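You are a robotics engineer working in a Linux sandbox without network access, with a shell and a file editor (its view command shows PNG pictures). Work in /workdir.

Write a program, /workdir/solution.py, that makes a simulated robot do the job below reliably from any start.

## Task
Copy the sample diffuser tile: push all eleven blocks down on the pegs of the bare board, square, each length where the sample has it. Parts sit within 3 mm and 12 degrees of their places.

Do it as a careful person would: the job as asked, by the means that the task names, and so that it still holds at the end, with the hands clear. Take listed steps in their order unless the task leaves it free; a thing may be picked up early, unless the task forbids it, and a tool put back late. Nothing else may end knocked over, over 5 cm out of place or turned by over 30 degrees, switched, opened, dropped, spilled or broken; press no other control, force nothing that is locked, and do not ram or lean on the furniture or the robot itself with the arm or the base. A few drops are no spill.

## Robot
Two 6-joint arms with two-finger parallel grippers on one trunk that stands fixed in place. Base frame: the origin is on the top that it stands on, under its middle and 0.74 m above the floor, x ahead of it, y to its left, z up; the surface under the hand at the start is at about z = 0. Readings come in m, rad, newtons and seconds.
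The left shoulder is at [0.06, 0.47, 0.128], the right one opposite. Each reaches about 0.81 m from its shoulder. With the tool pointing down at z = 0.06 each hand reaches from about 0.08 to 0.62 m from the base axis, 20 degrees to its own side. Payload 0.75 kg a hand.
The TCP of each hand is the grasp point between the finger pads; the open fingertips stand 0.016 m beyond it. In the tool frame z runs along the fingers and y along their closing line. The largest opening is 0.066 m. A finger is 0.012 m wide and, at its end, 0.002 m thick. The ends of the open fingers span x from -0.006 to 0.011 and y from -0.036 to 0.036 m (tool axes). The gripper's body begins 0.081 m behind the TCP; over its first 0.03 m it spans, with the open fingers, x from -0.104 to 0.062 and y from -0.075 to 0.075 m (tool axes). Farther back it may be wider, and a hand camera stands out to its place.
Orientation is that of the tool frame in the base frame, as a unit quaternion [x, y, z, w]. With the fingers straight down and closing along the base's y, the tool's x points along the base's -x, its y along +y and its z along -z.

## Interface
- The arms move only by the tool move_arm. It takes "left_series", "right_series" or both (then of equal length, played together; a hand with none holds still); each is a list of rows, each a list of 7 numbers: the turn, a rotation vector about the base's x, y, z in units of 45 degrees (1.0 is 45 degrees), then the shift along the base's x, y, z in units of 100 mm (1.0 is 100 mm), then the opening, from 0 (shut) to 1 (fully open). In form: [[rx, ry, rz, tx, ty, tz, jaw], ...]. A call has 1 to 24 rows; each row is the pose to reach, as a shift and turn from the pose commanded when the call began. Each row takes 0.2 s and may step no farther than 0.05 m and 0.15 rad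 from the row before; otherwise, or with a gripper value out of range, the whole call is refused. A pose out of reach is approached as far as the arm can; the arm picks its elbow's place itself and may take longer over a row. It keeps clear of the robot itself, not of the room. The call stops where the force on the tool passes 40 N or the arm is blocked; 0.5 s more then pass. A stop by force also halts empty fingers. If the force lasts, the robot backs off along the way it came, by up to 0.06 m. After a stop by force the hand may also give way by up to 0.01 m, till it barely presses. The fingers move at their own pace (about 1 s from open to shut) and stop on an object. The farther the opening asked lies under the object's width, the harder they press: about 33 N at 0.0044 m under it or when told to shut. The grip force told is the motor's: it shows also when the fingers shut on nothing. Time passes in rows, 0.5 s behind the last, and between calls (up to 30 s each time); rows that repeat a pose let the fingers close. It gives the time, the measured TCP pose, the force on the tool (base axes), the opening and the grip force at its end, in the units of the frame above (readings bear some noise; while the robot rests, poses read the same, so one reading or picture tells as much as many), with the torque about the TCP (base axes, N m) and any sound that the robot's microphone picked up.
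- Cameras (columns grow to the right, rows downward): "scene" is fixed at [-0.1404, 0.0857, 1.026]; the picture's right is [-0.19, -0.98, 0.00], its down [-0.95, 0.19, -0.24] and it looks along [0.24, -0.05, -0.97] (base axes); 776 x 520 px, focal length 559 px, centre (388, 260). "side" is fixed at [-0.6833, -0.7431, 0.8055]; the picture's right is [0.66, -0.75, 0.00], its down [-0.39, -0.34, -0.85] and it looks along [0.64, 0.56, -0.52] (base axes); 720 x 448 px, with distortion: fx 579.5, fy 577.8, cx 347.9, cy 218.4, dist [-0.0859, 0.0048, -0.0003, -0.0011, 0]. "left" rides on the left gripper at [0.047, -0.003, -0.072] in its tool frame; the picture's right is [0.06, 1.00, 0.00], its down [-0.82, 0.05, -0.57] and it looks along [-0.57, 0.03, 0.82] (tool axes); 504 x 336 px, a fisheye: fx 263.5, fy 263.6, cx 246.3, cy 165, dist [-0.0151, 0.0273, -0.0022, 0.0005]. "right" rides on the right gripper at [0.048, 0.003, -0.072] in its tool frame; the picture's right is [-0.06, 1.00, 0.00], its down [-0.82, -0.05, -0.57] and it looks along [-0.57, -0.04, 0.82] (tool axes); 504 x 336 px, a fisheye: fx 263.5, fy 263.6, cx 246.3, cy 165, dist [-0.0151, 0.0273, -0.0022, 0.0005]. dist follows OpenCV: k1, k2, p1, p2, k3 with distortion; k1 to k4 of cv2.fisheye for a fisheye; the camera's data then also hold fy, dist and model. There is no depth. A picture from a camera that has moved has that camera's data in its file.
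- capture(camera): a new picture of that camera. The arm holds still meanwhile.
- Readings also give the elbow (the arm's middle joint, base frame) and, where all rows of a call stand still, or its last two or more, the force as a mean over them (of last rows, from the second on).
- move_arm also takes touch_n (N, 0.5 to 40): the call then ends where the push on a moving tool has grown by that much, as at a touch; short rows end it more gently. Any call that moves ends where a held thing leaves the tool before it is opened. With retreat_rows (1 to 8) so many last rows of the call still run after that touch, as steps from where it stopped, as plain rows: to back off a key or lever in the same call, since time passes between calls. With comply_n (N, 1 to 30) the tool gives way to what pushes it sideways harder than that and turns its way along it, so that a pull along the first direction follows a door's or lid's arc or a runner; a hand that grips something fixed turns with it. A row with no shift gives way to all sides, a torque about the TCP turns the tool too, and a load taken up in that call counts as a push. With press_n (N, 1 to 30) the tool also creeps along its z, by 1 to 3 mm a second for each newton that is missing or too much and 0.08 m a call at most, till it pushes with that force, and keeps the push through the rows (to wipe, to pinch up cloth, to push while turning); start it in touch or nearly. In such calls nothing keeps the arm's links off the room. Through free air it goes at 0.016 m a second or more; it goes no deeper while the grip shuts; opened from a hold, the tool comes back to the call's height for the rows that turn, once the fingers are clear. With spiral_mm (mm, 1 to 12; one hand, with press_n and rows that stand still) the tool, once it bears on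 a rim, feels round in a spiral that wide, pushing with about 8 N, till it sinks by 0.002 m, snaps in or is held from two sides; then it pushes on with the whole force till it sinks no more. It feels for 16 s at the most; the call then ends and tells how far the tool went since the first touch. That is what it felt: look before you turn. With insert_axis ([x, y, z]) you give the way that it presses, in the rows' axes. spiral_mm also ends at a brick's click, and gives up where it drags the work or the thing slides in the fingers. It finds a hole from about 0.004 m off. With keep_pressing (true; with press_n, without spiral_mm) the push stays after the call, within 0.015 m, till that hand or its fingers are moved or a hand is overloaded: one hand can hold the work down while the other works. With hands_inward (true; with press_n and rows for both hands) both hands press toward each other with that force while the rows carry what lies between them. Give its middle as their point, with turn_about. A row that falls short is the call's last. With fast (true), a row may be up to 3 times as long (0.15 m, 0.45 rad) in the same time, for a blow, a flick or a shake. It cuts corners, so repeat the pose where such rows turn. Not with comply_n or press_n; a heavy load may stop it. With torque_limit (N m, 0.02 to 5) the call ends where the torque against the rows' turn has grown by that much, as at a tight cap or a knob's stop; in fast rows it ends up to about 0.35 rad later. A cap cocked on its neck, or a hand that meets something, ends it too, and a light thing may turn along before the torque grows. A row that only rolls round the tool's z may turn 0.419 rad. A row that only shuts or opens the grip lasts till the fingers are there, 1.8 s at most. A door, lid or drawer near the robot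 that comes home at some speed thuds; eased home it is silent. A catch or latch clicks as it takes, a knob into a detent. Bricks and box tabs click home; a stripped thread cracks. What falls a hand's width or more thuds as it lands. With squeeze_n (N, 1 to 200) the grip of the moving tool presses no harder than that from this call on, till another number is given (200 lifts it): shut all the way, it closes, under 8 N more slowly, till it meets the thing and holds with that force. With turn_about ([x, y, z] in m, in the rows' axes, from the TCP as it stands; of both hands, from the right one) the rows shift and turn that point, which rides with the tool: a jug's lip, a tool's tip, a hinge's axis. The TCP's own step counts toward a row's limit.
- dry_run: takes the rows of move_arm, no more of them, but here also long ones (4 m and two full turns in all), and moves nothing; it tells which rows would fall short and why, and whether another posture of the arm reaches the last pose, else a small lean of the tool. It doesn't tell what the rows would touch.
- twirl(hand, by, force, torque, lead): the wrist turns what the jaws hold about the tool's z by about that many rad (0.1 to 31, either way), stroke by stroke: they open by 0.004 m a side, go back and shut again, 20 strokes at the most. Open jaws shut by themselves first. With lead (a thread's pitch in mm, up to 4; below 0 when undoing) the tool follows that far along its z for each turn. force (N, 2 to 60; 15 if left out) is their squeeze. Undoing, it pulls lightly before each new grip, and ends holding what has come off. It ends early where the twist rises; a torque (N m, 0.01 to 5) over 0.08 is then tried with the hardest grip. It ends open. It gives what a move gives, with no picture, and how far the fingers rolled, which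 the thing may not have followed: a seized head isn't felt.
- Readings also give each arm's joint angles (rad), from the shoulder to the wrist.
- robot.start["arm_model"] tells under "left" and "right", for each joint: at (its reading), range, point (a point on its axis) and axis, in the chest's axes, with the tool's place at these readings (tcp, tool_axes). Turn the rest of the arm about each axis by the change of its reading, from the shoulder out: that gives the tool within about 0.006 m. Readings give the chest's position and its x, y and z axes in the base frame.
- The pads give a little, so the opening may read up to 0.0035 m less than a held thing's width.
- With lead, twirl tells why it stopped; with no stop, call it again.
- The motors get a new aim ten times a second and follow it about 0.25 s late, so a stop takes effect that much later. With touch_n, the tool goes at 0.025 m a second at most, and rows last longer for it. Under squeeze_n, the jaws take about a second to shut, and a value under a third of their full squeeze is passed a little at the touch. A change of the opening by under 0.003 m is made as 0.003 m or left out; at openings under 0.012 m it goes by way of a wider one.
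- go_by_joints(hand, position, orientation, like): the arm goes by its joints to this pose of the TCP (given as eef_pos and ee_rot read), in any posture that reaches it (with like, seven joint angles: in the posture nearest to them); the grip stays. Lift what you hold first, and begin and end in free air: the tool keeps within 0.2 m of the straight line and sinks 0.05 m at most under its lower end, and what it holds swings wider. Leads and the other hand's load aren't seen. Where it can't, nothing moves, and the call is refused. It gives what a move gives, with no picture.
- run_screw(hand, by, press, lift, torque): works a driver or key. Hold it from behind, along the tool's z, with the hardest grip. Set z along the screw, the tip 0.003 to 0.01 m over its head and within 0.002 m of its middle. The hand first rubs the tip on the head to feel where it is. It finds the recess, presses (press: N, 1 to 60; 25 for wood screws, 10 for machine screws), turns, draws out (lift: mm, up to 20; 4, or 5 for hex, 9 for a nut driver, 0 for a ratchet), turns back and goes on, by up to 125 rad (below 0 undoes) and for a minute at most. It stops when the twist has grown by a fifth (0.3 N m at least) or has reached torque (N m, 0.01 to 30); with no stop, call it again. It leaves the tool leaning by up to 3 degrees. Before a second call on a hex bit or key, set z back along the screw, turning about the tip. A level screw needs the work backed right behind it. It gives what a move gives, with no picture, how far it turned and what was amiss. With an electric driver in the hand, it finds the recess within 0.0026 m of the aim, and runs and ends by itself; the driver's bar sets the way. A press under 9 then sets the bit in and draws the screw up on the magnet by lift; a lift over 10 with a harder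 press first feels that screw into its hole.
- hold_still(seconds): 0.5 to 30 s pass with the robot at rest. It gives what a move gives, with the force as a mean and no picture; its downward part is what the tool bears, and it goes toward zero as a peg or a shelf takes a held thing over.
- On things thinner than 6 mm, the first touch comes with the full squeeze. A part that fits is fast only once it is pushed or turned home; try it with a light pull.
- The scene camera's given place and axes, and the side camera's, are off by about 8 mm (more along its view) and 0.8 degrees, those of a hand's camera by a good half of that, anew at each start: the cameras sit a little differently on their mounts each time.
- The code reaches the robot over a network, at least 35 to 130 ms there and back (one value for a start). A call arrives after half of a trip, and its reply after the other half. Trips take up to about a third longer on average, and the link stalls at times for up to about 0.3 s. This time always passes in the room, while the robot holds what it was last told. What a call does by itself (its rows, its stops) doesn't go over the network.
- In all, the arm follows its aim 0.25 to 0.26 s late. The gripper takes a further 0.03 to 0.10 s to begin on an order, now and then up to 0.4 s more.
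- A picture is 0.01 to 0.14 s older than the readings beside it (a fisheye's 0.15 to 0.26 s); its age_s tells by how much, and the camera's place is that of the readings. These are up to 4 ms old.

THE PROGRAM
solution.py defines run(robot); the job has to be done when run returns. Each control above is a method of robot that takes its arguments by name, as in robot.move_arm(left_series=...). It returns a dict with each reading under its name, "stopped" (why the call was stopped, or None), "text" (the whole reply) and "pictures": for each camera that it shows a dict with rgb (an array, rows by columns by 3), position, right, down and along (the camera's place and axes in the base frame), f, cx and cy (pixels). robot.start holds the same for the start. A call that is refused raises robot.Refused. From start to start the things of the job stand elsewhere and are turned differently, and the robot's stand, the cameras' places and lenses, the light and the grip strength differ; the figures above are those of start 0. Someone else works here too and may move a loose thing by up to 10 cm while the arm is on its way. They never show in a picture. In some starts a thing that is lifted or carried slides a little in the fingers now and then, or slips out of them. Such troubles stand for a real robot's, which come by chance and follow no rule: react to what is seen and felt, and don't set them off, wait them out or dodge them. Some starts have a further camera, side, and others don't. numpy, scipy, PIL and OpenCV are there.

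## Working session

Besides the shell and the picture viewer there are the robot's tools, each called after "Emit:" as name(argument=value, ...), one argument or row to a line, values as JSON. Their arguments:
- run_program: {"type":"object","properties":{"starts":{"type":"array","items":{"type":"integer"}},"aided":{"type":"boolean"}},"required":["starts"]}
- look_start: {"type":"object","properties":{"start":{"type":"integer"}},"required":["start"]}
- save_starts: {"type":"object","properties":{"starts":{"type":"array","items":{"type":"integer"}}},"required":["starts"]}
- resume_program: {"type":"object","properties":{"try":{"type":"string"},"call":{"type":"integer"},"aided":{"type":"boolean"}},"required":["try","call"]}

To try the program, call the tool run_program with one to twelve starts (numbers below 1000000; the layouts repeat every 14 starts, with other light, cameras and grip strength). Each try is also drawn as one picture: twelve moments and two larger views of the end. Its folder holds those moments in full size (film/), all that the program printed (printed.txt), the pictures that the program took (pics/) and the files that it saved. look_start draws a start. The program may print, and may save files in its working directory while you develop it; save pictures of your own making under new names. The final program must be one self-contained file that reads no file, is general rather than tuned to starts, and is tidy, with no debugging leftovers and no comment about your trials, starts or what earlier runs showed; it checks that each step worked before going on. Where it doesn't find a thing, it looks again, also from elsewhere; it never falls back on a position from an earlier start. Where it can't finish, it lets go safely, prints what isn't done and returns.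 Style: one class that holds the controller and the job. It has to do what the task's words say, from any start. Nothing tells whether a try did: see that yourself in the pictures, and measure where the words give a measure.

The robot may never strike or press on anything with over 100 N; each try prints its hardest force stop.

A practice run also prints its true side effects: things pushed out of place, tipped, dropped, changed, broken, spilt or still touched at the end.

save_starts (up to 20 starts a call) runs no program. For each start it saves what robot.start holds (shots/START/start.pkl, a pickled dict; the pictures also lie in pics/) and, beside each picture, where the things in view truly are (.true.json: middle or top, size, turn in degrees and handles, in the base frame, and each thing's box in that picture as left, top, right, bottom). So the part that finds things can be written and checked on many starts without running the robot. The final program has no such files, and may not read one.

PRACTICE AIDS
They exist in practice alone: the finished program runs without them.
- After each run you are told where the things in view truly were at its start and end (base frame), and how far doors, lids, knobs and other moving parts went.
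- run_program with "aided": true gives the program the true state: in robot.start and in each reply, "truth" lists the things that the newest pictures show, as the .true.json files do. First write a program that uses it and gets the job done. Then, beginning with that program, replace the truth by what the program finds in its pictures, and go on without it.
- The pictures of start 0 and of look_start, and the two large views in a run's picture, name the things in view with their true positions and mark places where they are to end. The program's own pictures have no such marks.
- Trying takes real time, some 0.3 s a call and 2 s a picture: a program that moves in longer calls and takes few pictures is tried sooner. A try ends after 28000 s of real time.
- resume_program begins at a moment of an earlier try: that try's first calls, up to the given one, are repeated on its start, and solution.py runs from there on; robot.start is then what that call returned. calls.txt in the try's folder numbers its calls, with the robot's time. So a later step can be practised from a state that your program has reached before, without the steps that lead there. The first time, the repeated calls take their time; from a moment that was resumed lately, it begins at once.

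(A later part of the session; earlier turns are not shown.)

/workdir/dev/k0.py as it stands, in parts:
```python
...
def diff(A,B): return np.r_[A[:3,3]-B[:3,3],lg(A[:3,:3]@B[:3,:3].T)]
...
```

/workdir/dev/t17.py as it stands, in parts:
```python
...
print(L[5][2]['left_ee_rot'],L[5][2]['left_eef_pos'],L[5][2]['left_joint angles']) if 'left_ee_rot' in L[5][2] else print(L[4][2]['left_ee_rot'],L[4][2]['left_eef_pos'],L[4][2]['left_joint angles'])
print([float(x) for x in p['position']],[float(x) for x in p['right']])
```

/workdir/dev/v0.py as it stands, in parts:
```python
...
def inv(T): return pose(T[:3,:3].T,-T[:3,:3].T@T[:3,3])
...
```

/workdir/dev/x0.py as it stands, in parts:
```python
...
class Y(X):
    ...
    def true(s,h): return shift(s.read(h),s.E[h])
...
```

```bash
mkdir -p /workdir/src; cd /workdir/src; cat > a_head.py <<'EOF'
"""Copy the sample diffuser tile: seat all eleven blocks on the pegs of the bare board.

The program keeps a map of the table. Each picture is fitted to that map by the edges of the blocks and
the board, which gives the true place of the hand and of the block that it holds. Blocks are seated from
short to long, so that the fingers always stay above the neighbours.
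"""
import itertools
from types import SimpleNamespace as Record

import cv2
import numpy as np
from scipy.optimize import linear_sum_assignment
from scipy.spatial.transform import Rotation

# The kit, in metres. A block's frame lies in the middle of its drilled end, with z along its length.
SIDE = 0.036
LENGTH = {'beige': 0.030, 'orange': 0.055, 'teal': 0.080, 'brown': 0.105}
PLATE = (0.138, 0.176, 0.018)
PEG_HEIGHT, PEG_RADIUS = 0.012, 0.0038
CELLS = np.array([(0.038 * i, 0.038 * j, PLATE[2]) for i in (1, 0, -1) for j in (1.5, 0.5, -0.5, -1.5)])
CARTON = (0.16, 0.24, 0.12)
SIGN_STEPS = ((0.0, 0.16, 0.07), (0.017, 0.126, 0.14), (0.027, 0.066, 0.213))  # middle, depth, height
SIGN_WIDTH = 0.22
SIGN_CELLS = CELLS[:, :1] * (0.70, 0, 1.10) + CELLS[:, 1:2] * (0, 1.32, 0) + (-0.026, 0, 0.10)

# Colours relative to the table: chroma (log R/G, log G/B) from and to, its spread, log brightness range.
PAINT = (('table', (-0.01, -0.03), (0.02, 0.03), 0.045, (-0.9, 0.5)),
         ('dark', (-0.02, -0.03), (0.07, 0.09), 0.07, (-4.0, -0.9)),
         ('beige', (0.06, 0.15), (0.13, 0.28), 0.045, (-1.0, 0.7)),
         ('beige', (0.13, 0.28), (0.22, 0.44), 0.045, (-1.6, -0.1)),
         ('orange', (0.21, 0.40), (0.35, 0.60), 0.055, (-0.2, 0.4)),
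         ('orange', (0.35, 0.58), (0.65, 0.95), 0.08, (-1.8, 0.2)),
         ('brown', (0.24, 0.17), (0.46, 0.36), 0.05, (-2.4, -0.3)),
         ('teal', (-0.35, 0.01), (-1.2, 0.08), 0.09, (-2.2, 0.3)))

# The robot. FINGER is the outline of one shut finger as the hand camera sees it, in the tool frame.
JOINTS = [0, 1, 3, 4, 5, 6]
FINGERTIP, PAD = 0.016, 0.010
FULL_OPENING, OPENING = 0.066, 0.057
FINGER = 1e-3 * np.array([(-31.6, -7.1, -60), (-5, 0, 16), (5, 0, 16), (5, -1.3, 16), (14, -21.8, -30),
                          (21, -22, -42), (21, -90, -42), (-10, -90, -90), (-40, -9.3, -84)])
PLAY = 1e-3 * np.array([4.5, 11, 8.5, 1.5, 2.5, 4])  # first guess of each joint's friction lag (rad)
SCATTER = 1e-3 * np.array([1.2, 2.5, 2.5, 1, 1.5, 1.5])  # how far from its aim a joint comes to rest
DOWN = np.diag([-1.0, 1.0, -1.0, 1.0])
UP = np.array([0.0, 0.0, 1.0])
DEGREE = np.pi / 180


# ---------------------------------------------------------------------------------------------- geometry

def pose(position=(0, 0, 0), rotation=(0, 0, 0)):
    """A 4x4 pose (or a stack of them) from a position and a rotation vector."""
    position, rotation = np.broadcast_arrays(np.asarray(position, float), np.asarray(rotation, float))
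    T = np.tile(np.eye(4), position.shape[:-1] + (1, 1))
    T[..., :3, :3] = Rotation.from_rotvec(rotation.copy()).as_matrix()
    T[..., :3, 3] = position
    return T


def frame(axes, position):
    """The pose whose x, y and z axes are nearest to the given ones."""
    u, _, v = np.linalg.svd(np.transpose(axes))
    T = pose(position)
    T[:3, :3] = u @ v
    return T


def on_table(x, y, yaw):
    return pose((x, y, 0), yaw * UP)


def raised(T, height):
    return pose(height * UP) @ T


def invert(T):
    return np.linalg.inv(T)


def apply(T, points):
    return np.asarray(points) @ np.swapaxes(T[..., :3, :3], -1, -2) + T[..., None, :3, 3]


def gap(A, B):
    """The shift and the turn, along the base's axes, that take pose B to pose A."""
    turn = Rotation.from_matrix(A[..., :3, :3] @ np.swapaxes(B[..., :3, :3], -1, -2)).as_rotvec()
    return np.concatenate([A[..., :3, 3] - B[..., :3, 3], turn], -1)


def shifted(T, change, pivot=None):
    """Pose T after a shift and a turn about the pivot (its own origin if none is given)."""
    pivot = T[..., :3, 3] if pivot is None else pivot
    return pose(pivot + change[..., :3], change[..., 3:]) @ pose(-pivot) @ T


def yaw_of(T):
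    return np.arctan2(T[1, 0], T[0, 0])


def wrapped(angle, period=np.pi / 2):
    return (angle + period / 2) % period - period / 2


def grid(*axes):
    return np.stack(np.meshgrid(*axes, indexing='ij'), -1)


def box(kind, size, T):
    """A body: a box that stands on its frame. The tag makes bodies compare by identity."""
    half = np.array([size[0] / 2, size[1] / 2, 0])
    return Record(tag=object(), kind=kind, T=T, low=-half, high=half + size[2] * UP, pegs=[])


def block(kind, T):
    return box(kind, (SIDE, SIDE, LENGTH[kind]), T)


def corners(body):
    return apply(body.T, list(itertools.product(*zip(body.low, body.high))))


def middle(body):
    return corners(body).mean(0)


def upright(body):
    return body.T[2, 2] > 0.98


def hits(body, eye, rays):
    """How far along each ray it meets the body; infinite where it misses."""
    R = body.T[:3, :3]
    origin, direction = (eye - body.T[:3, 3]) @ R, rays @ R + 1e-12
    a, b = (body.low - origin) / direction, (body.high - origin) / direction
    enter, leave = np.minimum(a, b).max(-1), np.maximum(a, b).min(-1)
    return np.where((enter < leave) & (enter > 0), enter, np.inf)


# -------------------------------------------------------------------------------------------- kinematics

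def forward(arm, q):
    """Tool poses and Jacobians for a stack of joint angles."""
    T = pose(np.zeros((len(q), 3)))
    points, axes = [], []
    for point, axis, angle in zip(arm.points, arm.axes, (q - arm.at).T):
        points.append(apply(T, [point])[:, 0])
        axes.append(T[:, :3, :3] @ axis)
        T = T @ pose(point, angle[:, None] * axis) @ pose(-point)
    T = T @ arm.home
    columns = [np.c_[np.cross(axis, T[:, :3, 3] - point), axis] for point, axis in zip(points, axes)]
    return T, np.stack(columns, -1)


def inverse(arm, poses, seed=None):
    """Joint angles for a stack of tool poses, and which of the poses are in reach."""
    if seed is None:
        out, rest = poses[:, :2, 3] - arm.points[0, :2], arm.home[:2, 3] - arm.points[0, :2]
        swing = wrapped(np.arctan2(out[:, 1], out[:, 0]) - np.arctan2(rest[1], rest[0]), 2 * np.pi)
        q = np.tile([0.0, 0.2, 1.3, 0.0, 1.6, 0.0], (len(poses), 1))
        q[:, 0] = arm.at[0] + swing * arm.axes[0, 2]
        T, J = forward(arm, q)
        q[:, 5] = gap(poses, T)[:, 5] * J[:, 5, 5]
    else:
        q = np.broadcast_to(seed, (len(poses), 6)).copy()
    for _ in range(16):
        T, J = forward(arm, q)
        error = gap(poses, T)
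        if np.abs(error).max() < 1e-6:
            break
        Jt = np.swapaxes(J, 1, 2)
        step = np.linalg.solve(Jt @ J + 1e-6 * np.eye(6), Jt @ error[..., None])[..., 0]
        q += step / np.maximum(1, np.abs(step).max(1, keepdims=True) / 0.4)
        q[:, 2] = np.maximum(q[:, 2], arm.limits[2, 0])
    if seed is None:
        q[:, 5] = wrapped(q[:, 5], 2 * np.pi)
    spare = np.minimum(q - arm.limits[:, 0], arm.limits[:, 1] - q).min(1)
    return q, (np.abs(error).max(1) < 1e-4) & (spare > 0.1)


def gripper_points(opening):
    """Points on the undersides of the fingers, the camera and the gripper's body, in the tool frame."""
    points = []
    for back in np.linspace(0, 0.07, 8):
        for x, y in itertools.product((-0.005 - 0.36 * back, 0.005 + 0.24 * back), (0, 0.002 + 0.42 * back)):
            points += [(x, side * (opening / 2 + min(y, 0.025)), FINGERTIP - back) for side in (-1, 1)]
    rail = grid(np.linspace(-0.035, 0.035, 5), np.linspace(-0.075, 0.075, 9), [-0.081])
    bracket = grid(np.linspace(-0.104, 0.062, 10), np.linspace(-0.04, 0.04, 5), [-0.081])
    camera = grid([0.035, 0.06], [-0.015, 0.015], [-0.062])
    rear = grid([-0.04, 0.04], [-0.04, 0.04], [-0.12, -0.16, -0.2])
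    return np.concatenate([points] + [part.reshape(-1, 3) for part in (rail, bracket, camera, rear)])


def relief(bodies, margin):
    """A function that tells how high the bodies stand within the margin of any points."""
    origin, cell = np.array([-0.3, -0.7]), 0.002
    heights = np.zeros((700, 550), np.float32)
    for body in sorted(bodies, key=lambda b: corners(b)[:, 2].max()):
        points = corners(body)
        hull = cv2.convexHull(np.int32(np.round(16 * (points[:, :2] - origin) / cell)))
        cv2.fillConvexPoly(heights, hull, points[:, 2].max() + PEG_HEIGHT * bool(body.pegs), shift=4)
    width = 2 * int(margin / cell) + 1
    heights = cv2.dilate(heights, cv2.getStructuringElement(cv2.MORPH_ELLIPSE, (width, width)))

    def height_at(points):
        index = np.clip(np.round((points[..., :2] - origin) / cell).astype(int), 0, (549, 699))
        return heights[index[..., 1], index[..., 0]]
    return height_at


EOF
cat > b_see.py <<'EOF'
# ---------------------------------------------------------------------------------------------- pictures

def camera_pose(picture):
    return frame([picture['right'], picture['down'], picture['along']], picture['position'])


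def project(picture, points):
    """Pixels of points given in the camera's frame; far outside the picture for those behind it."""
    depth = np.maximum(points[..., 2:], 1e-4)
    flat = points[..., :2] / depth
    radius = np.linalg.norm(flat, axis=-1, keepdims=True) + 1e-12
    if picture.get('model') == 'fisheye':
        angle = np.arctan(radius)
        flat = flat / radius * angle * np.polyval([*picture['dist'][::-1], 1], angle ** 2)
    elif picture.get('dist') is not None:
        k1, k2, _, _, k3 = picture['dist']
        flat = flat * np.polyval([k3, k2, k1, 1], np.minimum(radius, 1.2) ** 2)
    return flat * (picture['f'], picture.get('fy', picture['f'])) + (picture['cx'], picture['cy'])


def pixels(view, points):
    return project(view.picture, (points - view.T[:3, 3]) @ view.T[:3, :3])


def sample(image, spots):
    """Interpolated values of an image at any array of pixels."""
    flat = np.clip(spots, -10, 1e4).astype(np.float32).reshape(-1, 2)
    rows = np.concatenate([flat, np.zeros((512 - len(flat) % 512, 2), np.float32)]).reshape(-1, 512, 2)
    values = cv2.remap(image, rows, None, cv2.INTER_LINEAR, borderMode=cv2.BORDER_CONSTANT)
    return values.reshape(-1, *image.shape[2:])[:len(flat)].reshape(spots.shape[:-1] + image.shape[2:])


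def make_view(picture, T, white=None):
    """A picture with the camera's pose and, for each paint, how likely each pixel is to show it."""
    rgb = picture['rgb'].astype(np.float32)
    view = Record(picture=picture, T=T, rgb=cv2.GaussianBlur(rgb, (0, 0), 0.6), clear=np.ones_like(rgb[..., 0]))
    view.clear[:3] = view.clear[-3:] = view.clear[:, :3] = view.clear[:, -3:] = 0
    soft = cv2.GaussianBlur(rgb, (0, 0), 0.9)
    colour = np.log(soft + 5) @ np.float32([[1, 0, 1 / 3], [-1, 1, 1 / 3], [0, -1, 1 / 3]])
    spots = pixels(view, grid(np.arange(-0.06, 0.56, 0.005), np.arange(-0.5, 0.5, 0.005), [0.0]))
    view.white = table_colour(sample(colour, spots)[sample(view.clear, spots) > 0.5], white)
    colour -= view.white

    # Overexposed wood has lost part of its chroma; give it back.
    burnt = np.clip((soft - 232) / 12, 0, 1) * np.clip(colour[..., 1:2] / 0.04 - 1, 0, 1)
    colour[..., 1] += burnt[..., 1] * np.maximum(0.2 - colour[..., 1], 0)
    colour[..., 0] += burnt[..., 0] * np.maximum(0.5 * colour[..., 1] - colour[..., 0], 0)

    red, yellow, light = cv2.split(colour)
    likeness = {}
    for kind, (r0, y0), (r1, y1), spread, bounds in PAINT:
        along = ((red - r0) * (r1 - r0) + (yellow - y0) * (y1 - y0)) / ((r1 - r0) ** 2 + (y1 - y0) ** 2)
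        along = np.clip(along, 0, 1)
        miss = ((red - r0 - along * (r1 - r0)) ** 2 + (yellow - y0 - along * (y1 - y0)) ** 2) / spread ** 2
        miss = 1 + (miss + ((light - np.clip(light, *bounds)) / 0.15) ** 2) / 4
        likeness[kind] = np.maximum(likeness.get(kind, 0), 1 / (miss * miss * miss))
    total = sum(likeness.values()) + 0.03
    view.paint = {kind: value / total for kind, value in likeness.items()}
    return view


def table_colour(colours, known):
    """The commonest nearly grey colour; once that is known, only its brightness is taken anew."""
    if known is not None:
        alike = (np.hypot(*(colours - known)[:, :2].T) < 0.04) & (np.abs(colours[:, 2] - known[2]) < 0.6)
        return np.float32([*known[:2], np.median(colours[alike, 2])]) if alike.sum() > 100 else known
    colours = colours[colours[:, 2] > np.percentile(colours[:, 2], 90) - 0.8]
    counts, edges, _ = np.histogram2d(colours[:, 0], colours[:, 1], 40, [[-0.25, 0.25]] * 2)
    peak = np.unravel_index(cv2.GaussianBlur(counts, (0, 0), 1.2).argmax(), counts.shape)
    return np.median(colours[np.hypot(*(colours[:, :2] - edges[list(peak)] - 0.006).T) < 0.035], 0)


def cover(view, polygon):
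    """Leave a polygon of the picture, and a few pixels round it, out of account."""
    mask = cv2.fillPoly(np.zeros(view.clear.shape, np.uint8), [np.int32(np.round(polygon))], 1)
    free = 1 - cv2.dilate(mask, np.ones((7, 7)))
    view.clear = view.clear * free
    view.paint = {kind: value * free for kind, value in view.paint.items()}


def finger_line(opening, side, places):
    """Points along a finger's outline; whole numbers among the places are its corners."""
    points = np.stack([np.interp(places, np.arange(len(FINGER)), column) for column in FINGER.T], 1)
    return (points - (0, opening / 2, 0)) * (1, side, 1)


def calibrate_mount(pictures, mount, opening):
    """The hand camera's true pose in the tool frame, from where the dark fingers appear."""
    brightest = np.max([picture['rgb'].max(2) for picture in pictures], 0).astype(np.float32)
    light = np.log(cv2.GaussianBlur(brightest, (0, 0), 0.7) + 10)
    places = np.r_[2:16, 24:30] / 8 + 1 / 16
    points, ahead = (apply(invert(mount), np.concatenate([finger_line(opening, side, places + lead)
                                                          for side in (1, -1)])) for lead in (0, 0.01))
    along = project(pictures[0], ahead) - project(pictures[0], points)
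    outward = along[:, ::-1] * (1, -1) / np.linalg.norm(along, axis=1, keepdims=True)
    outward[:len(places)] *= -1
    best = np.zeros(3)
    for step, span in ((0.002, 5), (0.0005, 2), (0.0001, 1)):
        shifts = best + step * grid(*[np.arange(-9, 10)] * 3).reshape(-1, 3)
        spots = project(pictures[0], points + shifts[:, None])
        contrast = sample(light, spots + span * outward) - sample(light, spots - span * outward)
        best = shifts[np.clip(contrast, -0.8, 0.8).mean(1).argmax()]
    return mount @ pose(-best)


# ------------------------------------------------------------------------------- finding things by colour

def votes(view, kind, points):
    """Near 1 where points show this paint, near -1 where they show the table, else (or unseen) near 0."""
    paint = view.paint['beige'] + view.paint['orange'] if kind == 'card' else view.paint[kind]
    return sample(paint - view.paint['table'], pixels(view, points))


def columns(view, kind, feet, height):
    """Votes for upright columns of this paint and height that stand on the given points."""
    levels = height * np.linspace(0.05, 0.95, 2 + int(height / 0.03))
    return np.min([votes(view, kind, feet + level * UP) for level in levels], 0)


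def footprints(views, kind, size, most, step=0.002):
    """Scores (2 at best) and poses of the likeliest places for a box of this paint and size."""
    half = np.array(size[:2]) / 2
    soft = 0.003 + 0.08 * half.min()
    feet = grid(np.arange(-0.16, 0.7, step), np.arange(-0.65, 0.65, step), [0.0])[:, :, 0]
    filled = np.clip(sum(columns(view, kind, feet, size[2]) for view in views), -1, 1)
    reach = int((np.hypot(*half) + 3 * soft) / step)
    window = grid(*[step * np.arange(-reach, reach + 1)] * 2)
    period = np.pi / 2 if size[0] == size[1] else np.pi
    yaws = np.arange(-period / 2, period / 2, soft / half.max() * 0.8)
    scores = []
    for yaw in yaws:
        beyond = (np.abs(window @ on_table(0, 0, yaw)[:2, :2]) - half).max(-1) / soft
        core, ring = np.clip(-beyond, 0, 1) * (beyond > -4), np.clip(beyond, 0, 1) * (beyond < 2.6)
        inner, outer = (cv2.filter2D(filled, -1, np.float32(part / part.sum())) for part in (core, ring))
        scores.append(inner - outer - 0.5 * np.abs(inner + outer))
    scores = np.array(scores)
    best, found = scores.max(0), []
    for _ in range(most):
        i, j = np.unravel_index(best.argmax(), best.shape)
        found.append((best[i, j], on_table(*feet[i, j, :2], yaws[scores[:, i, j].argmax()])))
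        cv2.circle(best, (int(j), int(i)), int(1.6 * half.min() / step), -2, -1)
    return found


def rim_votes(view, body, inset, shifts=np.zeros((1, 3))):
    """Votes for a ring of columns just within a body's sides (beyond them for a negative inset)."""
    size = body.high - body.low - (2 * inset, 2 * inset, 0)
    feet = grid(*[np.linspace(-s / 2, s / 2, 3 + int(s / 0.04)) for s in size[:2]], [0.0])[:, :, 0]
    feet = np.concatenate([feet[0], feet[-1], feet[1:-1, 0], feet[1:-1, -1]])
    ends = [apply(body.T, feet + part * size[2] * UP) + shifts[:, None] for part in (0.1, 0.9)]
    return np.minimum(*[votes(view, body.kind, points) for points in ends])


def align(view, bodies, spread):
    """Slide the camera over the table, by some spreads at most, till the bodies' colours match best."""
    steps = np.arange(-3 * spread, 3.01 * spread, min(0.003, spread / 2))
    shifts = grid(steps, steps, [0.0]).reshape(-1, 3)
    score = -((shifts / spread) ** 2).sum(1)
    for body in bodies:
        score += rim_votes(view, body, 0.004, shifts).sum(1) - rim_votes(view, body, -0.005, shifts).sum(1)
    view.T = pose(-shifts[score.argmax()]) @ view.T


def read_tile(views, T):
    """The block on each cell of a tile at pose T that explains the pictures best, and how well."""
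    kinds = list(LENGTH)
    plate, depths, paints = box('beige', PLATE, T), [], []
    probes = apply(T, grid(*[np.arange(-0.09, 0.09, 0.008)] * 2, np.arange(0.01, 0.13, 0.022)).reshape(-1, 3))
    for view in views:
        eye = view.T[:3, 3]
        depths.append([[hits(block(kind, T @ pose(cell)), eye, probes - eye) for kind in kinds] for cell in CELLS]
                      + [[hits(plate, eye, probes - eye)] * len(kinds)])
        paints.append([sample(view.paint[kind], pixels(view, probes)) for kind in kinds + ['table']])
    depths, paints = np.concatenate(depths, -1), np.concatenate(paints, -1)
    gain = paints[:-1] - paints[-1]

    def merit(choice):
        depth = depths[np.arange(len(choice)), choice]
        seen = gain[choice[depth.argmin(0)], np.arange(depth.shape[1])]
        return (seen - 0.3 * paints.sum(0))[np.isfinite(depth.min(0))].sum()

    choice = np.zeros(len(CELLS) + 1, int)
    for cell in list(range(len(CELLS)))[::-1] * 3:
        trials = [np.where(np.arange(len(choice)) == cell, k, choice) for k in range(len(kinds))]
        choice = max(trials, key=merit)
    return merit(choice) - merit(0 * choice), [kinds[k] for k in choice[:-1]]


def find_sign(views, pattern):
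    """How well (1 at best) the sign shows this pattern, and its pose."""
    places = grid(np.arange(0.15, 0.62, 0.008), np.arange(-0.6, 0.6, 0.008), [0.0]).reshape(-1, 3)
    best = (0, None)
    for yaw in np.arange(-60, 61, 8) * DEGREE:
        cells = zip(pattern, apply(on_table(0, 0, yaw), SIGN_CELLS))
        seen = np.array([[votes(view, kind, places + cell) for view in views] for kind, cell in cells if kind])
        score = (seen.max(1) + seen.mean(1) + np.minimum(seen.min(1), 0)).mean(0) / 2
        if score.max() > best[0]:
            best = (score.max(), on_table(*places[score.argmax(), :2], yaw))
    return best


# ------------------------------------------------------------------------------- measuring things by edges

def outline(body, view, spacing):
    """Points on the edges and peg feet that face the camera: body frame, direction, peg number or -1."""
    eye, focal = apply(invert(body.T), [view.T[:3, 3]])[0], view.picture['f']
    bounds, rows = np.array([body.low, body.high]), [np.zeros((0, 7))]
    for k, a, b in itertools.product(range(3), (0, 1), (0, 1)):
        i, j = (k + 1) % 3, (k + 2) % 3
        if (eye[i] > bounds[a, i]) == a or (eye[j] > bounds[b, j]) == b:
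            ends = bounds.copy()
            ends[:, i], ends[:, j] = bounds[a, i], bounds[b, j]
            rays = (ends - eye) / np.linalg.norm(ends - eye, axis=1, keepdims=True)
            count = int(focal * np.linalg.norm(rays[0] - rays[1]) / spacing)
            points = ends[0] + np.outer(np.arange(count) + 0.5, ends[1] - ends[0]) / max(count, 1)
            rows.append(np.c_[points, np.tile([*np.eye(3)[k], -1], (count, 1))])
    for peg in body.pegs:
        to_eye = eye - CELLS[peg]
        radius = focal * PEG_RADIUS / np.linalg.norm(to_eye)
        if radius > 3.5:
            arc = np.arctan2(to_eye[1], to_eye[0]) + np.linspace(-1.4, 1.4, int(3 * radius / spacing) + 2)
            out = np.c_[np.cos(arc), np.sin(arc), 0 * arc]
            rows.append(np.c_[CELLS[peg] + PEG_RADIUS * out, np.cross(UP, out), np.full(len(arc), peg)])
    rows = np.concatenate(rows)
    return rows[:, :3], rows[:, 3:6], rows[:, 6].astype(int)


def find_edges(view, bodies, reach):
    """For points on the visible edges of the bodies: the likeliest places across them, within reach."""
    eye = view.T[:3, 3]
    parts = [outline(body, view, 3.0 if reach < 5 else 5.0) for body in bodies]
    owner = np.concatenate([np.full(len(part[0]), i) for i, part in enumerate(parts)])
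    local, along, peg = (np.concatenate(column) for column in zip(*parts))
    poses = np.array([body.T for body in bodies])[owner]
    points = apply(poses, local[:, None])[:, 0]
    along = (poses[:, :3, :3] @ along[..., None])[..., 0]
    spots = pixels(view, points)
    seen = sample(view.clear, spots) > 0.9
    seen[seen] = np.min([hits(body, eye, points[seen] - eye) for body in bodies], 0) > 0.995
    owner, local, along, peg, points, spots = (a[seen] for a in (owner, local, along, peg, points, spots))

    tangent = pixels(view, points + 1e-4 * along) - spots
    tangent /= np.linalg.norm(tangent, axis=1, keepdims=True) + 1e-12
    normal = tangent[:, ::-1] * (1, -1)
    offsets = np.arange(-reach - 1, reach + 1.01, 0.5)
    line = spots[:, None] + offsets[:, None] * normal[:, None]
    profile = sum(sample(view.rgb, line + k * tangent[:, None]) for k in (-1, 0, 1)) / 3
    line, light = line[:, 2:-2], profile[:, 1:-1].mean(2)
    slope = np.linalg.norm(profile[:, 2:] - profile[:, :-2], axis=2)
    before, here, after = slope[:, :-2], slope[:, 1:-1], slope[:, 2:]
    peak = (here > before) & (here >= after)
    place = offsets[2:-2] + 0.25 * (before - after) / np.where(peak, before - 2 * here + after, -1)
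    strength = here ** 2 / (light[:, 1:-1] + 10)
    weight = peak * (strength > 0.09) * strength / (strength + 0.5) * sample(view.clear, line)
    weight[peg >= 0] *= (light[:, 2:] < light[:, :-2])[peg >= 0]

    # An edge counts for more where the paints on its two sides are those that the map predicts.
    across = np.cross(along, points - eye)
    across *= np.linalg.norm(points - eye, axis=1, keepdims=True) / view.picture['f'] / (
        np.linalg.norm(across, axis=1, keepdims=True) + 1e-12)
    across *= np.sign(((pixels(view, points + across) - spots) * normal).sum(1, keepdims=True))
    kinds = np.array([body.kind for body in bodies])
    for side in (-2.5, 2.5):
        depth = np.array([hits(body, eye, points + side * across - eye) for body in bodies])
        on_body = np.isfinite(depth.min(0))
        expected = np.where(on_body, kinds[depth.argmin(0)], kinds[owner])
        for kind in set(kinds):
            these = (expected == kind) & (peg < 0)
            match = sample(view.paint[kind], line[these] + side * normal[these, None])
            weight[these] *= np.where(on_body[these, None], np.clip(2 * match, 0.05, 1), 1 - 0.8 * match)
    best = np.argsort(-weight, 1)[:, :4]
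    return Record(owner=owner, local=local, peg=peg, spots=spots, normal=normal,
                  place=np.take_along_axis(place, best, 1), weight=np.take_along_axis(weight, best, 1))


def fit(view, bodies, groups, reaches=(12, 6, 3, 2)):
    """Move groups of bodies, or the camera, till the bodies' edges lie on those in the picture.

    A group is its members (None for the camera), the point that it turns about, and how far it is
    expected to shift and turn. Returns the edge points, marked by whether an edge was found on them.
    """
    first = [body.T for body in bodies], view.T
    change = np.zeros((len(groups), 6))
    prior = np.concatenate([1 / np.maximum(spread, 1e-7) ** 2 for _, _, spread in groups])
    members = [None if group is None else [bodies.index(body) for body in group] for group, _, _ in groups]
    for reach in reaches:
        edges = find_edges(view, bodies, reach)
        for blur in np.geomspace(0.6 * reach, max(0.45, 0.17 * reach), 4):
            points = apply(np.array([body.T for body in bodies])[edges.owner], edges.local[:, None])[:, 0]
            moved = [((pixels(view, points + step) - edges.spots) * edges.normal).sum(1)
                     for step in np.r_[np.zeros((1, 3)), 1e-5 * np.eye(3)]]
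            slope = (np.stack(moved[1:], 1) - moved[0][:, None]) / 1e-5
            J = np.concatenate([np.c_[slope, np.cross(points - pivot, slope)]
                                * (-1 if group is None else np.isin(edges.owner, group)[:, None])
                                for group, (_, pivot, _) in zip(members, groups)], 1)
            miss = edges.place - moved[0][:, None]
            belief = edges.weight * np.exp(-0.5 * (miss / blur) ** 2)
            total = belief.sum(1)
            weighted = J.T * total / (total + 0.08) / (2 * blur) ** 2
            pull = weighted @ ((belief * miss).sum(1) / (total + 1e-9)) - prior * change.ravel()
            change += np.linalg.solve(weighted @ J + np.diag(prior), pull).reshape(-1, 6)
            poses, view.T = list(first[0]), first[1]
            for group, (_, pivot, _), step in zip(members, groups, change):
                motion = shifted(np.eye(4), step, pivot)
                if group is None:
                    view.T = motion @ view.T
                for i in group or ():
                    poses[i] = motion @ poses[i]
            for body, T in zip(bodies, poses):
                body.T = T
    edges.found = total > 0.06
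    return edges


def support(edges, bodies, chosen):
    """The share of the chosen bodies' visible edges that was found; small if few of them are in view."""
    found = edges.found[np.isin(edges.owner, [bodies.index(body) for body in chosen if body in bodies])]
    return found.sum() / max(len(found), 20)


def spread(shift=0.0, rise=0.0, tilt=0.0, yaw=0.0):
    return np.array([shift, shift, rise, tilt * DEGREE, tilt * DEGREE, yaw * DEGREE])


EOF
cat a_head.py b_see.py > /workdir/dev/lib.py; cd /workdir/dev; cat > t20.py <<'EOF'
from lib import *
import pickle,json,time
np.set_printoptions(precision=2,suppress=True,linewidth=200)
PAT='teal beige brown orange beige brown beige teal orange beige teal beige'.split()
for s in range(0,54):
    st=pickle.load(open(f'../shots/{s}/start.pkl','rb'))
    tr={x['name']:x for x in json.load(open(f'../shots/{s%14}/pics/000_side.true.json'))['things']} if 0 else {x['name']:x for k in range(s%14,54,14) for x in json.load(open(f'../shots/{k}/pics/000_scene.true.json'))['things']}
    p=st['pictures']['scene'];t0=time.time();v=make_view(p,camera_pose(p));t1=time.time()
    f=footprints([v],'beige',PLATE,5,.003);t2=time.time()
    r=[read_tile([v],T) for sc,T in f];t3=time.time()
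    k=int(np.argmax([x[0] for x in r]))
    e=f[0][1][:2,3]-tr['pegged diffuser board']['centre'][:2]
    pat=list(PAT);pat[6]=None
    sg=find_sign([v],pat);t4=time.time()
    c=footprints([v],'card',CARTON,1,.005)[0]
    print(s,np.array([x[0] for x in f]),np.array([x[0] for x in r]).round(),(f[k][1][:2,3]-e-tr['sample diffuser tile']['centre'][:2])*1000,sum(a!=b for a,b in zip(PAT,r[k][1])),'sign %.2f'%sg[0],((sg[1][:2,3]-e-tr['sample sign']['centre'][:2])*1000).round(),'carton %.2f'%c[0],c[1][:2,3])
print(np.diff([t0,t1,t2,t3,t4]))
EOF
time python3 t20.py; grep -h -i -m2 "out of reach" ../runs/*/printed.txt | cut -c1-400 | head -3
```

```text
0 [1.71 1.17 0.91 0.88 0.82] [  0.   0.   0. 958.   0.] [-4. -2.] 0 sign 0.61 [-45. 288.] carton 0.99 [-0.16  0.26]
1 [1.84 1.26 0.83 0.78 0.59] [  0.   0. 930.   0.  38.] [-6.  2.] 0 sign 0.65 [ -4. 405.] carton 0.51 [-0.14 -0.37]
2 [1.78 1.03 1.02 0.89 0.78] [   0.    4.    0.    0. 1211.] [-6. -4.] 1 sign 0.95 [10. 20.] carton 1.04 [0.49 0.45]
3 [1.83 1.09 0.99 0.91 0.85] [0. 0. 0. 0. 0.] [-241.  -57.] 7 sign 0.62 [-13. 328.] carton 0.91 [-0.16 -0.65]
4 [1.84 1.19 0.99 0.93 0.71] [  0.   0.   0. 986.   0.] [-5. -5.] 0 sign 0.64 [-136.  280.] carton 1.15 [-0.16  0.15]
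5 [1.83 0.79 0.72 0.71 0.69] [   0. 1095.    0.    0.    0.] [-8. -4.] 0 sign 0.66 [-31. 366.] carton 0.53 [-0.13  0.21]
6 [1.8  1.01 0.99 0.93 0.86] [0. 0. 0. 0. 0.] [-251. -149.] 7 sign 0.88 [-10.  21.] carton 1.23 [0.49 0.41]
7 [1.84 1.08 0.95 0.9  0.88] [   0.    0.    0.    0. 1171.] [-8. -1.] 0 sign 0.64 [-61. 405.] carton 0.79 [-0.16 -0.08]
8 [1.84 1.13 1.07 0.95 0.77] [0. 0. 0. 0. 0.] [-274.  -57.] 7 sign 0.93 [-14.  26.] carton 0.69 [ 0.06 -0.05]
9 [1.85 1.12 0.83 0.8  0.73] [  0.   0. 867.  80.   0.] [-5.  0.] 2 sign 0.66 [-92. 245.] carton 0.70 [ 0.22 -0.04]
10 [1.74 0.84 0.78 0.69 0.59] [   0.    0. 1139.    0.    0.] [-1.  1.] 0 sign 0.77 [ -6. -11.] carton 0.94 [ 0.2  -0.04]
11 [1.8  1.27 1.11 0.9  0.85] [  0.   0.   0. 733.   4.] [-31. 585.] 11 sign 0.58 [ 26. 365.] carton 1.04 [-0.16  0.23]
12 [1.84 0.88 0.84 0.79 0.79] [0. 0. 0. 0. 0.] [-297.  -21.] 7 sign 0.63 [ 46. 305.] carton 1.32 [-0.16 -0.22]
13 [1.84 1.14 1.01 1.   0.99] [0. 0. 0. 0. 0.] [-199.  -31.] 7 sign 0.73 [-24. 317.] carton 1.05 [-0.16 -0.65]
14 [1.76 0.92 0.76 0.75 0.74] [  0.   0. 753.   0.   0.] [-4. -2.] 1 sign 0.72 [-30. 273.] carton 1.20 [-0.16 -0.22]
15 [1.85 0.84 0.76 0.47 0.38] [  0.   0. 770.   0.  76.] [-12.  -1.] 1 sign 0.53 [-22.  26.] carton 0.51 [ 0.06 -0.02]
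16 [1.79 1.23 1.09 1.03 1.02] [0. 0. 0. 0. 0.] [-219.  -70.] 7 sign 0.95 [-22. -14.] carton 1.12 [0.5  0.45]
17 [1.78 1.15 1.12 1.   0.98] [0. 0. 0. 0. 0.] [-553. -639.] 7 sign 0.68 [ 12. 313.] carton 0.70 [-0.16  0.13]
18 [1.85 1.22 1.17 0.87 0.84] [   0.    0.    0.    0. 1148.] [-5.  4.] 1 sign 0.64 [-134.  303.] carton 1.06 [-0.16 -0.65]
19 [1.84 1.04 1.03 0.95 0.87] [   0.    0.    0.    0. 1156.] [-8. -4.] 0 sign 0.65 [-64. 355.] carton 0.48 [-0.13 -0.24]
20 [1.84 0.95 0.92 0.87 0.86] [   0.    0.    0. 1142.    0.] [-8.  1.] 0 sign 0.80 [-19.  18.] carton 0.79 [-0.16 -0.04]
21 [1.82 1.04 1.   0.77 0.76] [   0.    0.    0.    0. 1081.] [-2. -4.] 0 sign 0.63 [-34. 405.] carton 0.71 [-0.16  0.13]
22 [1.83 1.   0.96 0.83 0.82] [0. 0. 0. 0. 0.] [-274.  -57.] 7 sign 0.62 [ 91. 285.] carton 1.22 [-0.16 -0.23]
23 [1.04 0.96 0.91 0.9  0.87] [  0.   0.   0.   0. 471.] [151. 669.] 9 sign 0.67 [-109.  260.] carton 0.70 [0.07 0.65]
24 [1.84 1.14 1.09 1.04 0.98] [0. 0. 0. 0. 0.] [-175.  -17.] 7 sign 0.82 [-20.  -2.] carton 1.07 [-0.16  0.2 ]
25 [1.74 1.21 1.07 1.01 0.93] [  0.   0.   0. 137.   0.] [-457.  588.] 9 sign 0.94 [ 7. 24.] carton 1.10 [-0.16  0.16]
26 [1.83 1.2  1.09 0.95 0.52] [0. 0. 0. 0. 0.] [-297.  -21.] 7 sign 0.63 [ 42. 306.] carton 0.86 [-0.16  0.24]
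27 [1.83 0.89 0.86 0.86 0.79] [  0.   0. 976.   0.   0.] [-1. -1.] 1 sign 0.79 [-28. 318.] carton 0.78 [0.5  0.45]
28 [1.81 1.37 1.1  1.04 1.02] [  0.   0.   0.   0. 358.] [ 29. 706.] 10 sign 0.77 [ 14. -23.] carton 1.11 [-0.16  0.24]
29 [1.84 0.92 0.9  0.86 0.86] [  0.   0.   0. 983.   0.] [-6. -1.] 0 sign 0.76 [ 22. 380.] carton 1.32 [-0.16 -0.65]
30 [1.75 1.17 1.06 1.03 0.97] [0. 0. 0. 0. 0.] [-219.  -70.] 7 sign 0.93 [ 9. -7.] carton 1.07 [0.51 0.43]
31 [1.76 0.87 0.85 0.77 0.66] [  0.   0.   0. 849.   0.] [-1.  0.] 1 sign 0.82 [  4. 317.] carton 1.10 [-0.16  0.21]
32 [1.82 0.93 0.78 0.73 0.73] [  0.   7.   0. 105.   0.] [-74. 589.] 8 sign 0.70 [ 20. -14.] carton 1.13 [-0.16  0.  ]
33 [1.8  0.8  0.79 0.48 0.43] [  0. 951.   0. 343.   0.] [-8.  2.] 1 sign 0.59 [-31. 355.] carton 0.62 [ 0.07 -0.05]
34 [1.83 1.18 1.07 1.03 0.87] [0. 0. 0. 0. 0.] [-563. -686.] 8 sign 0.60 [  8. 407.] carton 0.81 [-0.16 -0.07]
35 [1.82 0.96 0.93 0.82 0.76] [  0.   0.   0.   0. 984.] [-2. -1.] 0 sign 0.62 [-36. 401.] carton 0.50 [0.5  0.38]
36 [1.85 1.13 0.97 0.69 0.65] [  0.   0.   0. 582.   0.] [-7. -3.] 3 sign 0.68 [ 81. 247.] carton 1.14 [-0.16  0.23]
37 [1.83 1.06 1.04 1.02 0.96] [0. 0. 0. 0. 0.] [-212.  -45.] 7 sign 0.65 [-120.  260.] carton 1.30 [-0.16 -0.65]
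38 [1.79 0.88 0.82 0.81 0.79] [   0.    0.    0. 1120.    5.] [-1. -2.] 0 sign 0.74 [-56. 230.] carton 1.16 [-0.16 -0.01]
39 [1.82 0.94 0.79 0.78 0.76] [   0.   10. 1197.    0.    0.] [-4.  0.] 0 sign 0.63 [ -2. 415.] carton 1.26 [-0.16  0.29]
40 [1.82 1.14 0.74 0.66 0.62] [  0.   0. 696.   0.   3.] [-3. 27.] 11 sign 0.56 [ 27. 280.] carton 0.46 [0.06 0.03]
41 [1.84 1.11 0.94 0.87 0.86] [   0.    0.    0.  126. 1088.] [-4.  2.] 0 sign 0.60 [-34. 318.] carton 0.53 [0.09 0.06]
42 [1.75 0.98 0.96 0.95 0.81] [0. 0. 0. 0. 0.] [-229.   34.] 7 sign 0.93 [11. -2.] carton 1.28 [-0.16 -0.19]
43 [1.81 1.01 0.86 0.83 0.8 ] [0. 0. 0. 0. 0.] [-243. -106.] 7 sign 0.94 [6. 2.] carton 1.18 [-0.16 -0.65]
44 [1.83 0.86 0.85 0.84 0.71] [   0. 1187.    0.    0.    0.] [-6. -1.] 0 sign 0.95 [ -2. -18.] carton 1.18 [-0.16 -0.26]
45 [1.84 1.08 1.04 1.02 1.01] [0. 0. 0. 0. 0.] [-241.  -57.] 7 sign 0.79 [  1. 313.] carton 0.86 [-0.16 -0.65]
46 [1.85 1.09 1.01 0.98 0.82] [  0.   0.   0.   0. 803.] [-8. -5.] 1 sign 0.77 [17. -8.] carton 0.74 [0.49 0.4 ]
47 [1.77 1.12 1.07 0.96 0.93] [0. 0. 0. 0. 0.] [-275. -154.] 7 sign 0.51 [-20. 362.] carton 1.15 [-0.16  0.26]
48 [1.78 0.98 0.88 0.84 0.8 ] [  0.   0.   0.   0. 936.] [-11.   4.] 1 sign 0.58 [-10. 406.] carton 0.49 [-0.13 -0.03]
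49 [1.73 0.88 0.85 0.78 0.78] [  0.   0.   0. 935.   0.] [-2.  2.] 1 sign 0.80 [ 12. -30.] carton 1.22 [-0.16 -0.12]
50 [1.76 1.26 1.22 1.01 1.  ] [0. 0. 0. 0. 0.] [-583. -636.] 8 sign 0.95 [-10. -18.] carton 0.85 [-0.16 -0.26]
51 [1.76 1.02 0.76 0.76 0.76] [  0.   0. 985.   0.   0.] [-5.  0.] 1 sign 0.69 [-92. 250.] carton 1.29 [-0.16 -0.1 ]
52 [1.8  1.11 1.06 0.96 0.89] [0. 0. 0. 0. 0.] [-175.  -17.] 7 sign 0.68 [-39. 250.] carton 1.15 [-0.16 -0.15]
53 [1.84 0.9  0.84 0.8  0.74] [   0.  103. 1227.  244.    0.] [-4.  0.] 0 sign 0.63 [ 33. 402.] carton 0.46 [ 0.1  -0.05]
[0.04 0.57 0.15 0.1 ]
right hand out of reach, approached as far as the arm can: row 15 (row 15: the arm is stretched; short by 0.003 m and 0.0 rad)
1 ['right hand out of reach, approached as far as the arm can: row 2 (row 2: the arm is stretched; short by 0.022 m and 0.0 rad)']
1 ['right hand out of reach, approached as far as the arm can: row 2 (row 2: the arm is stretched; short by 0.016 m and 0.0 rad)']
real	1m0.818s
user	1m0.673s
sys	0m0.218s
```

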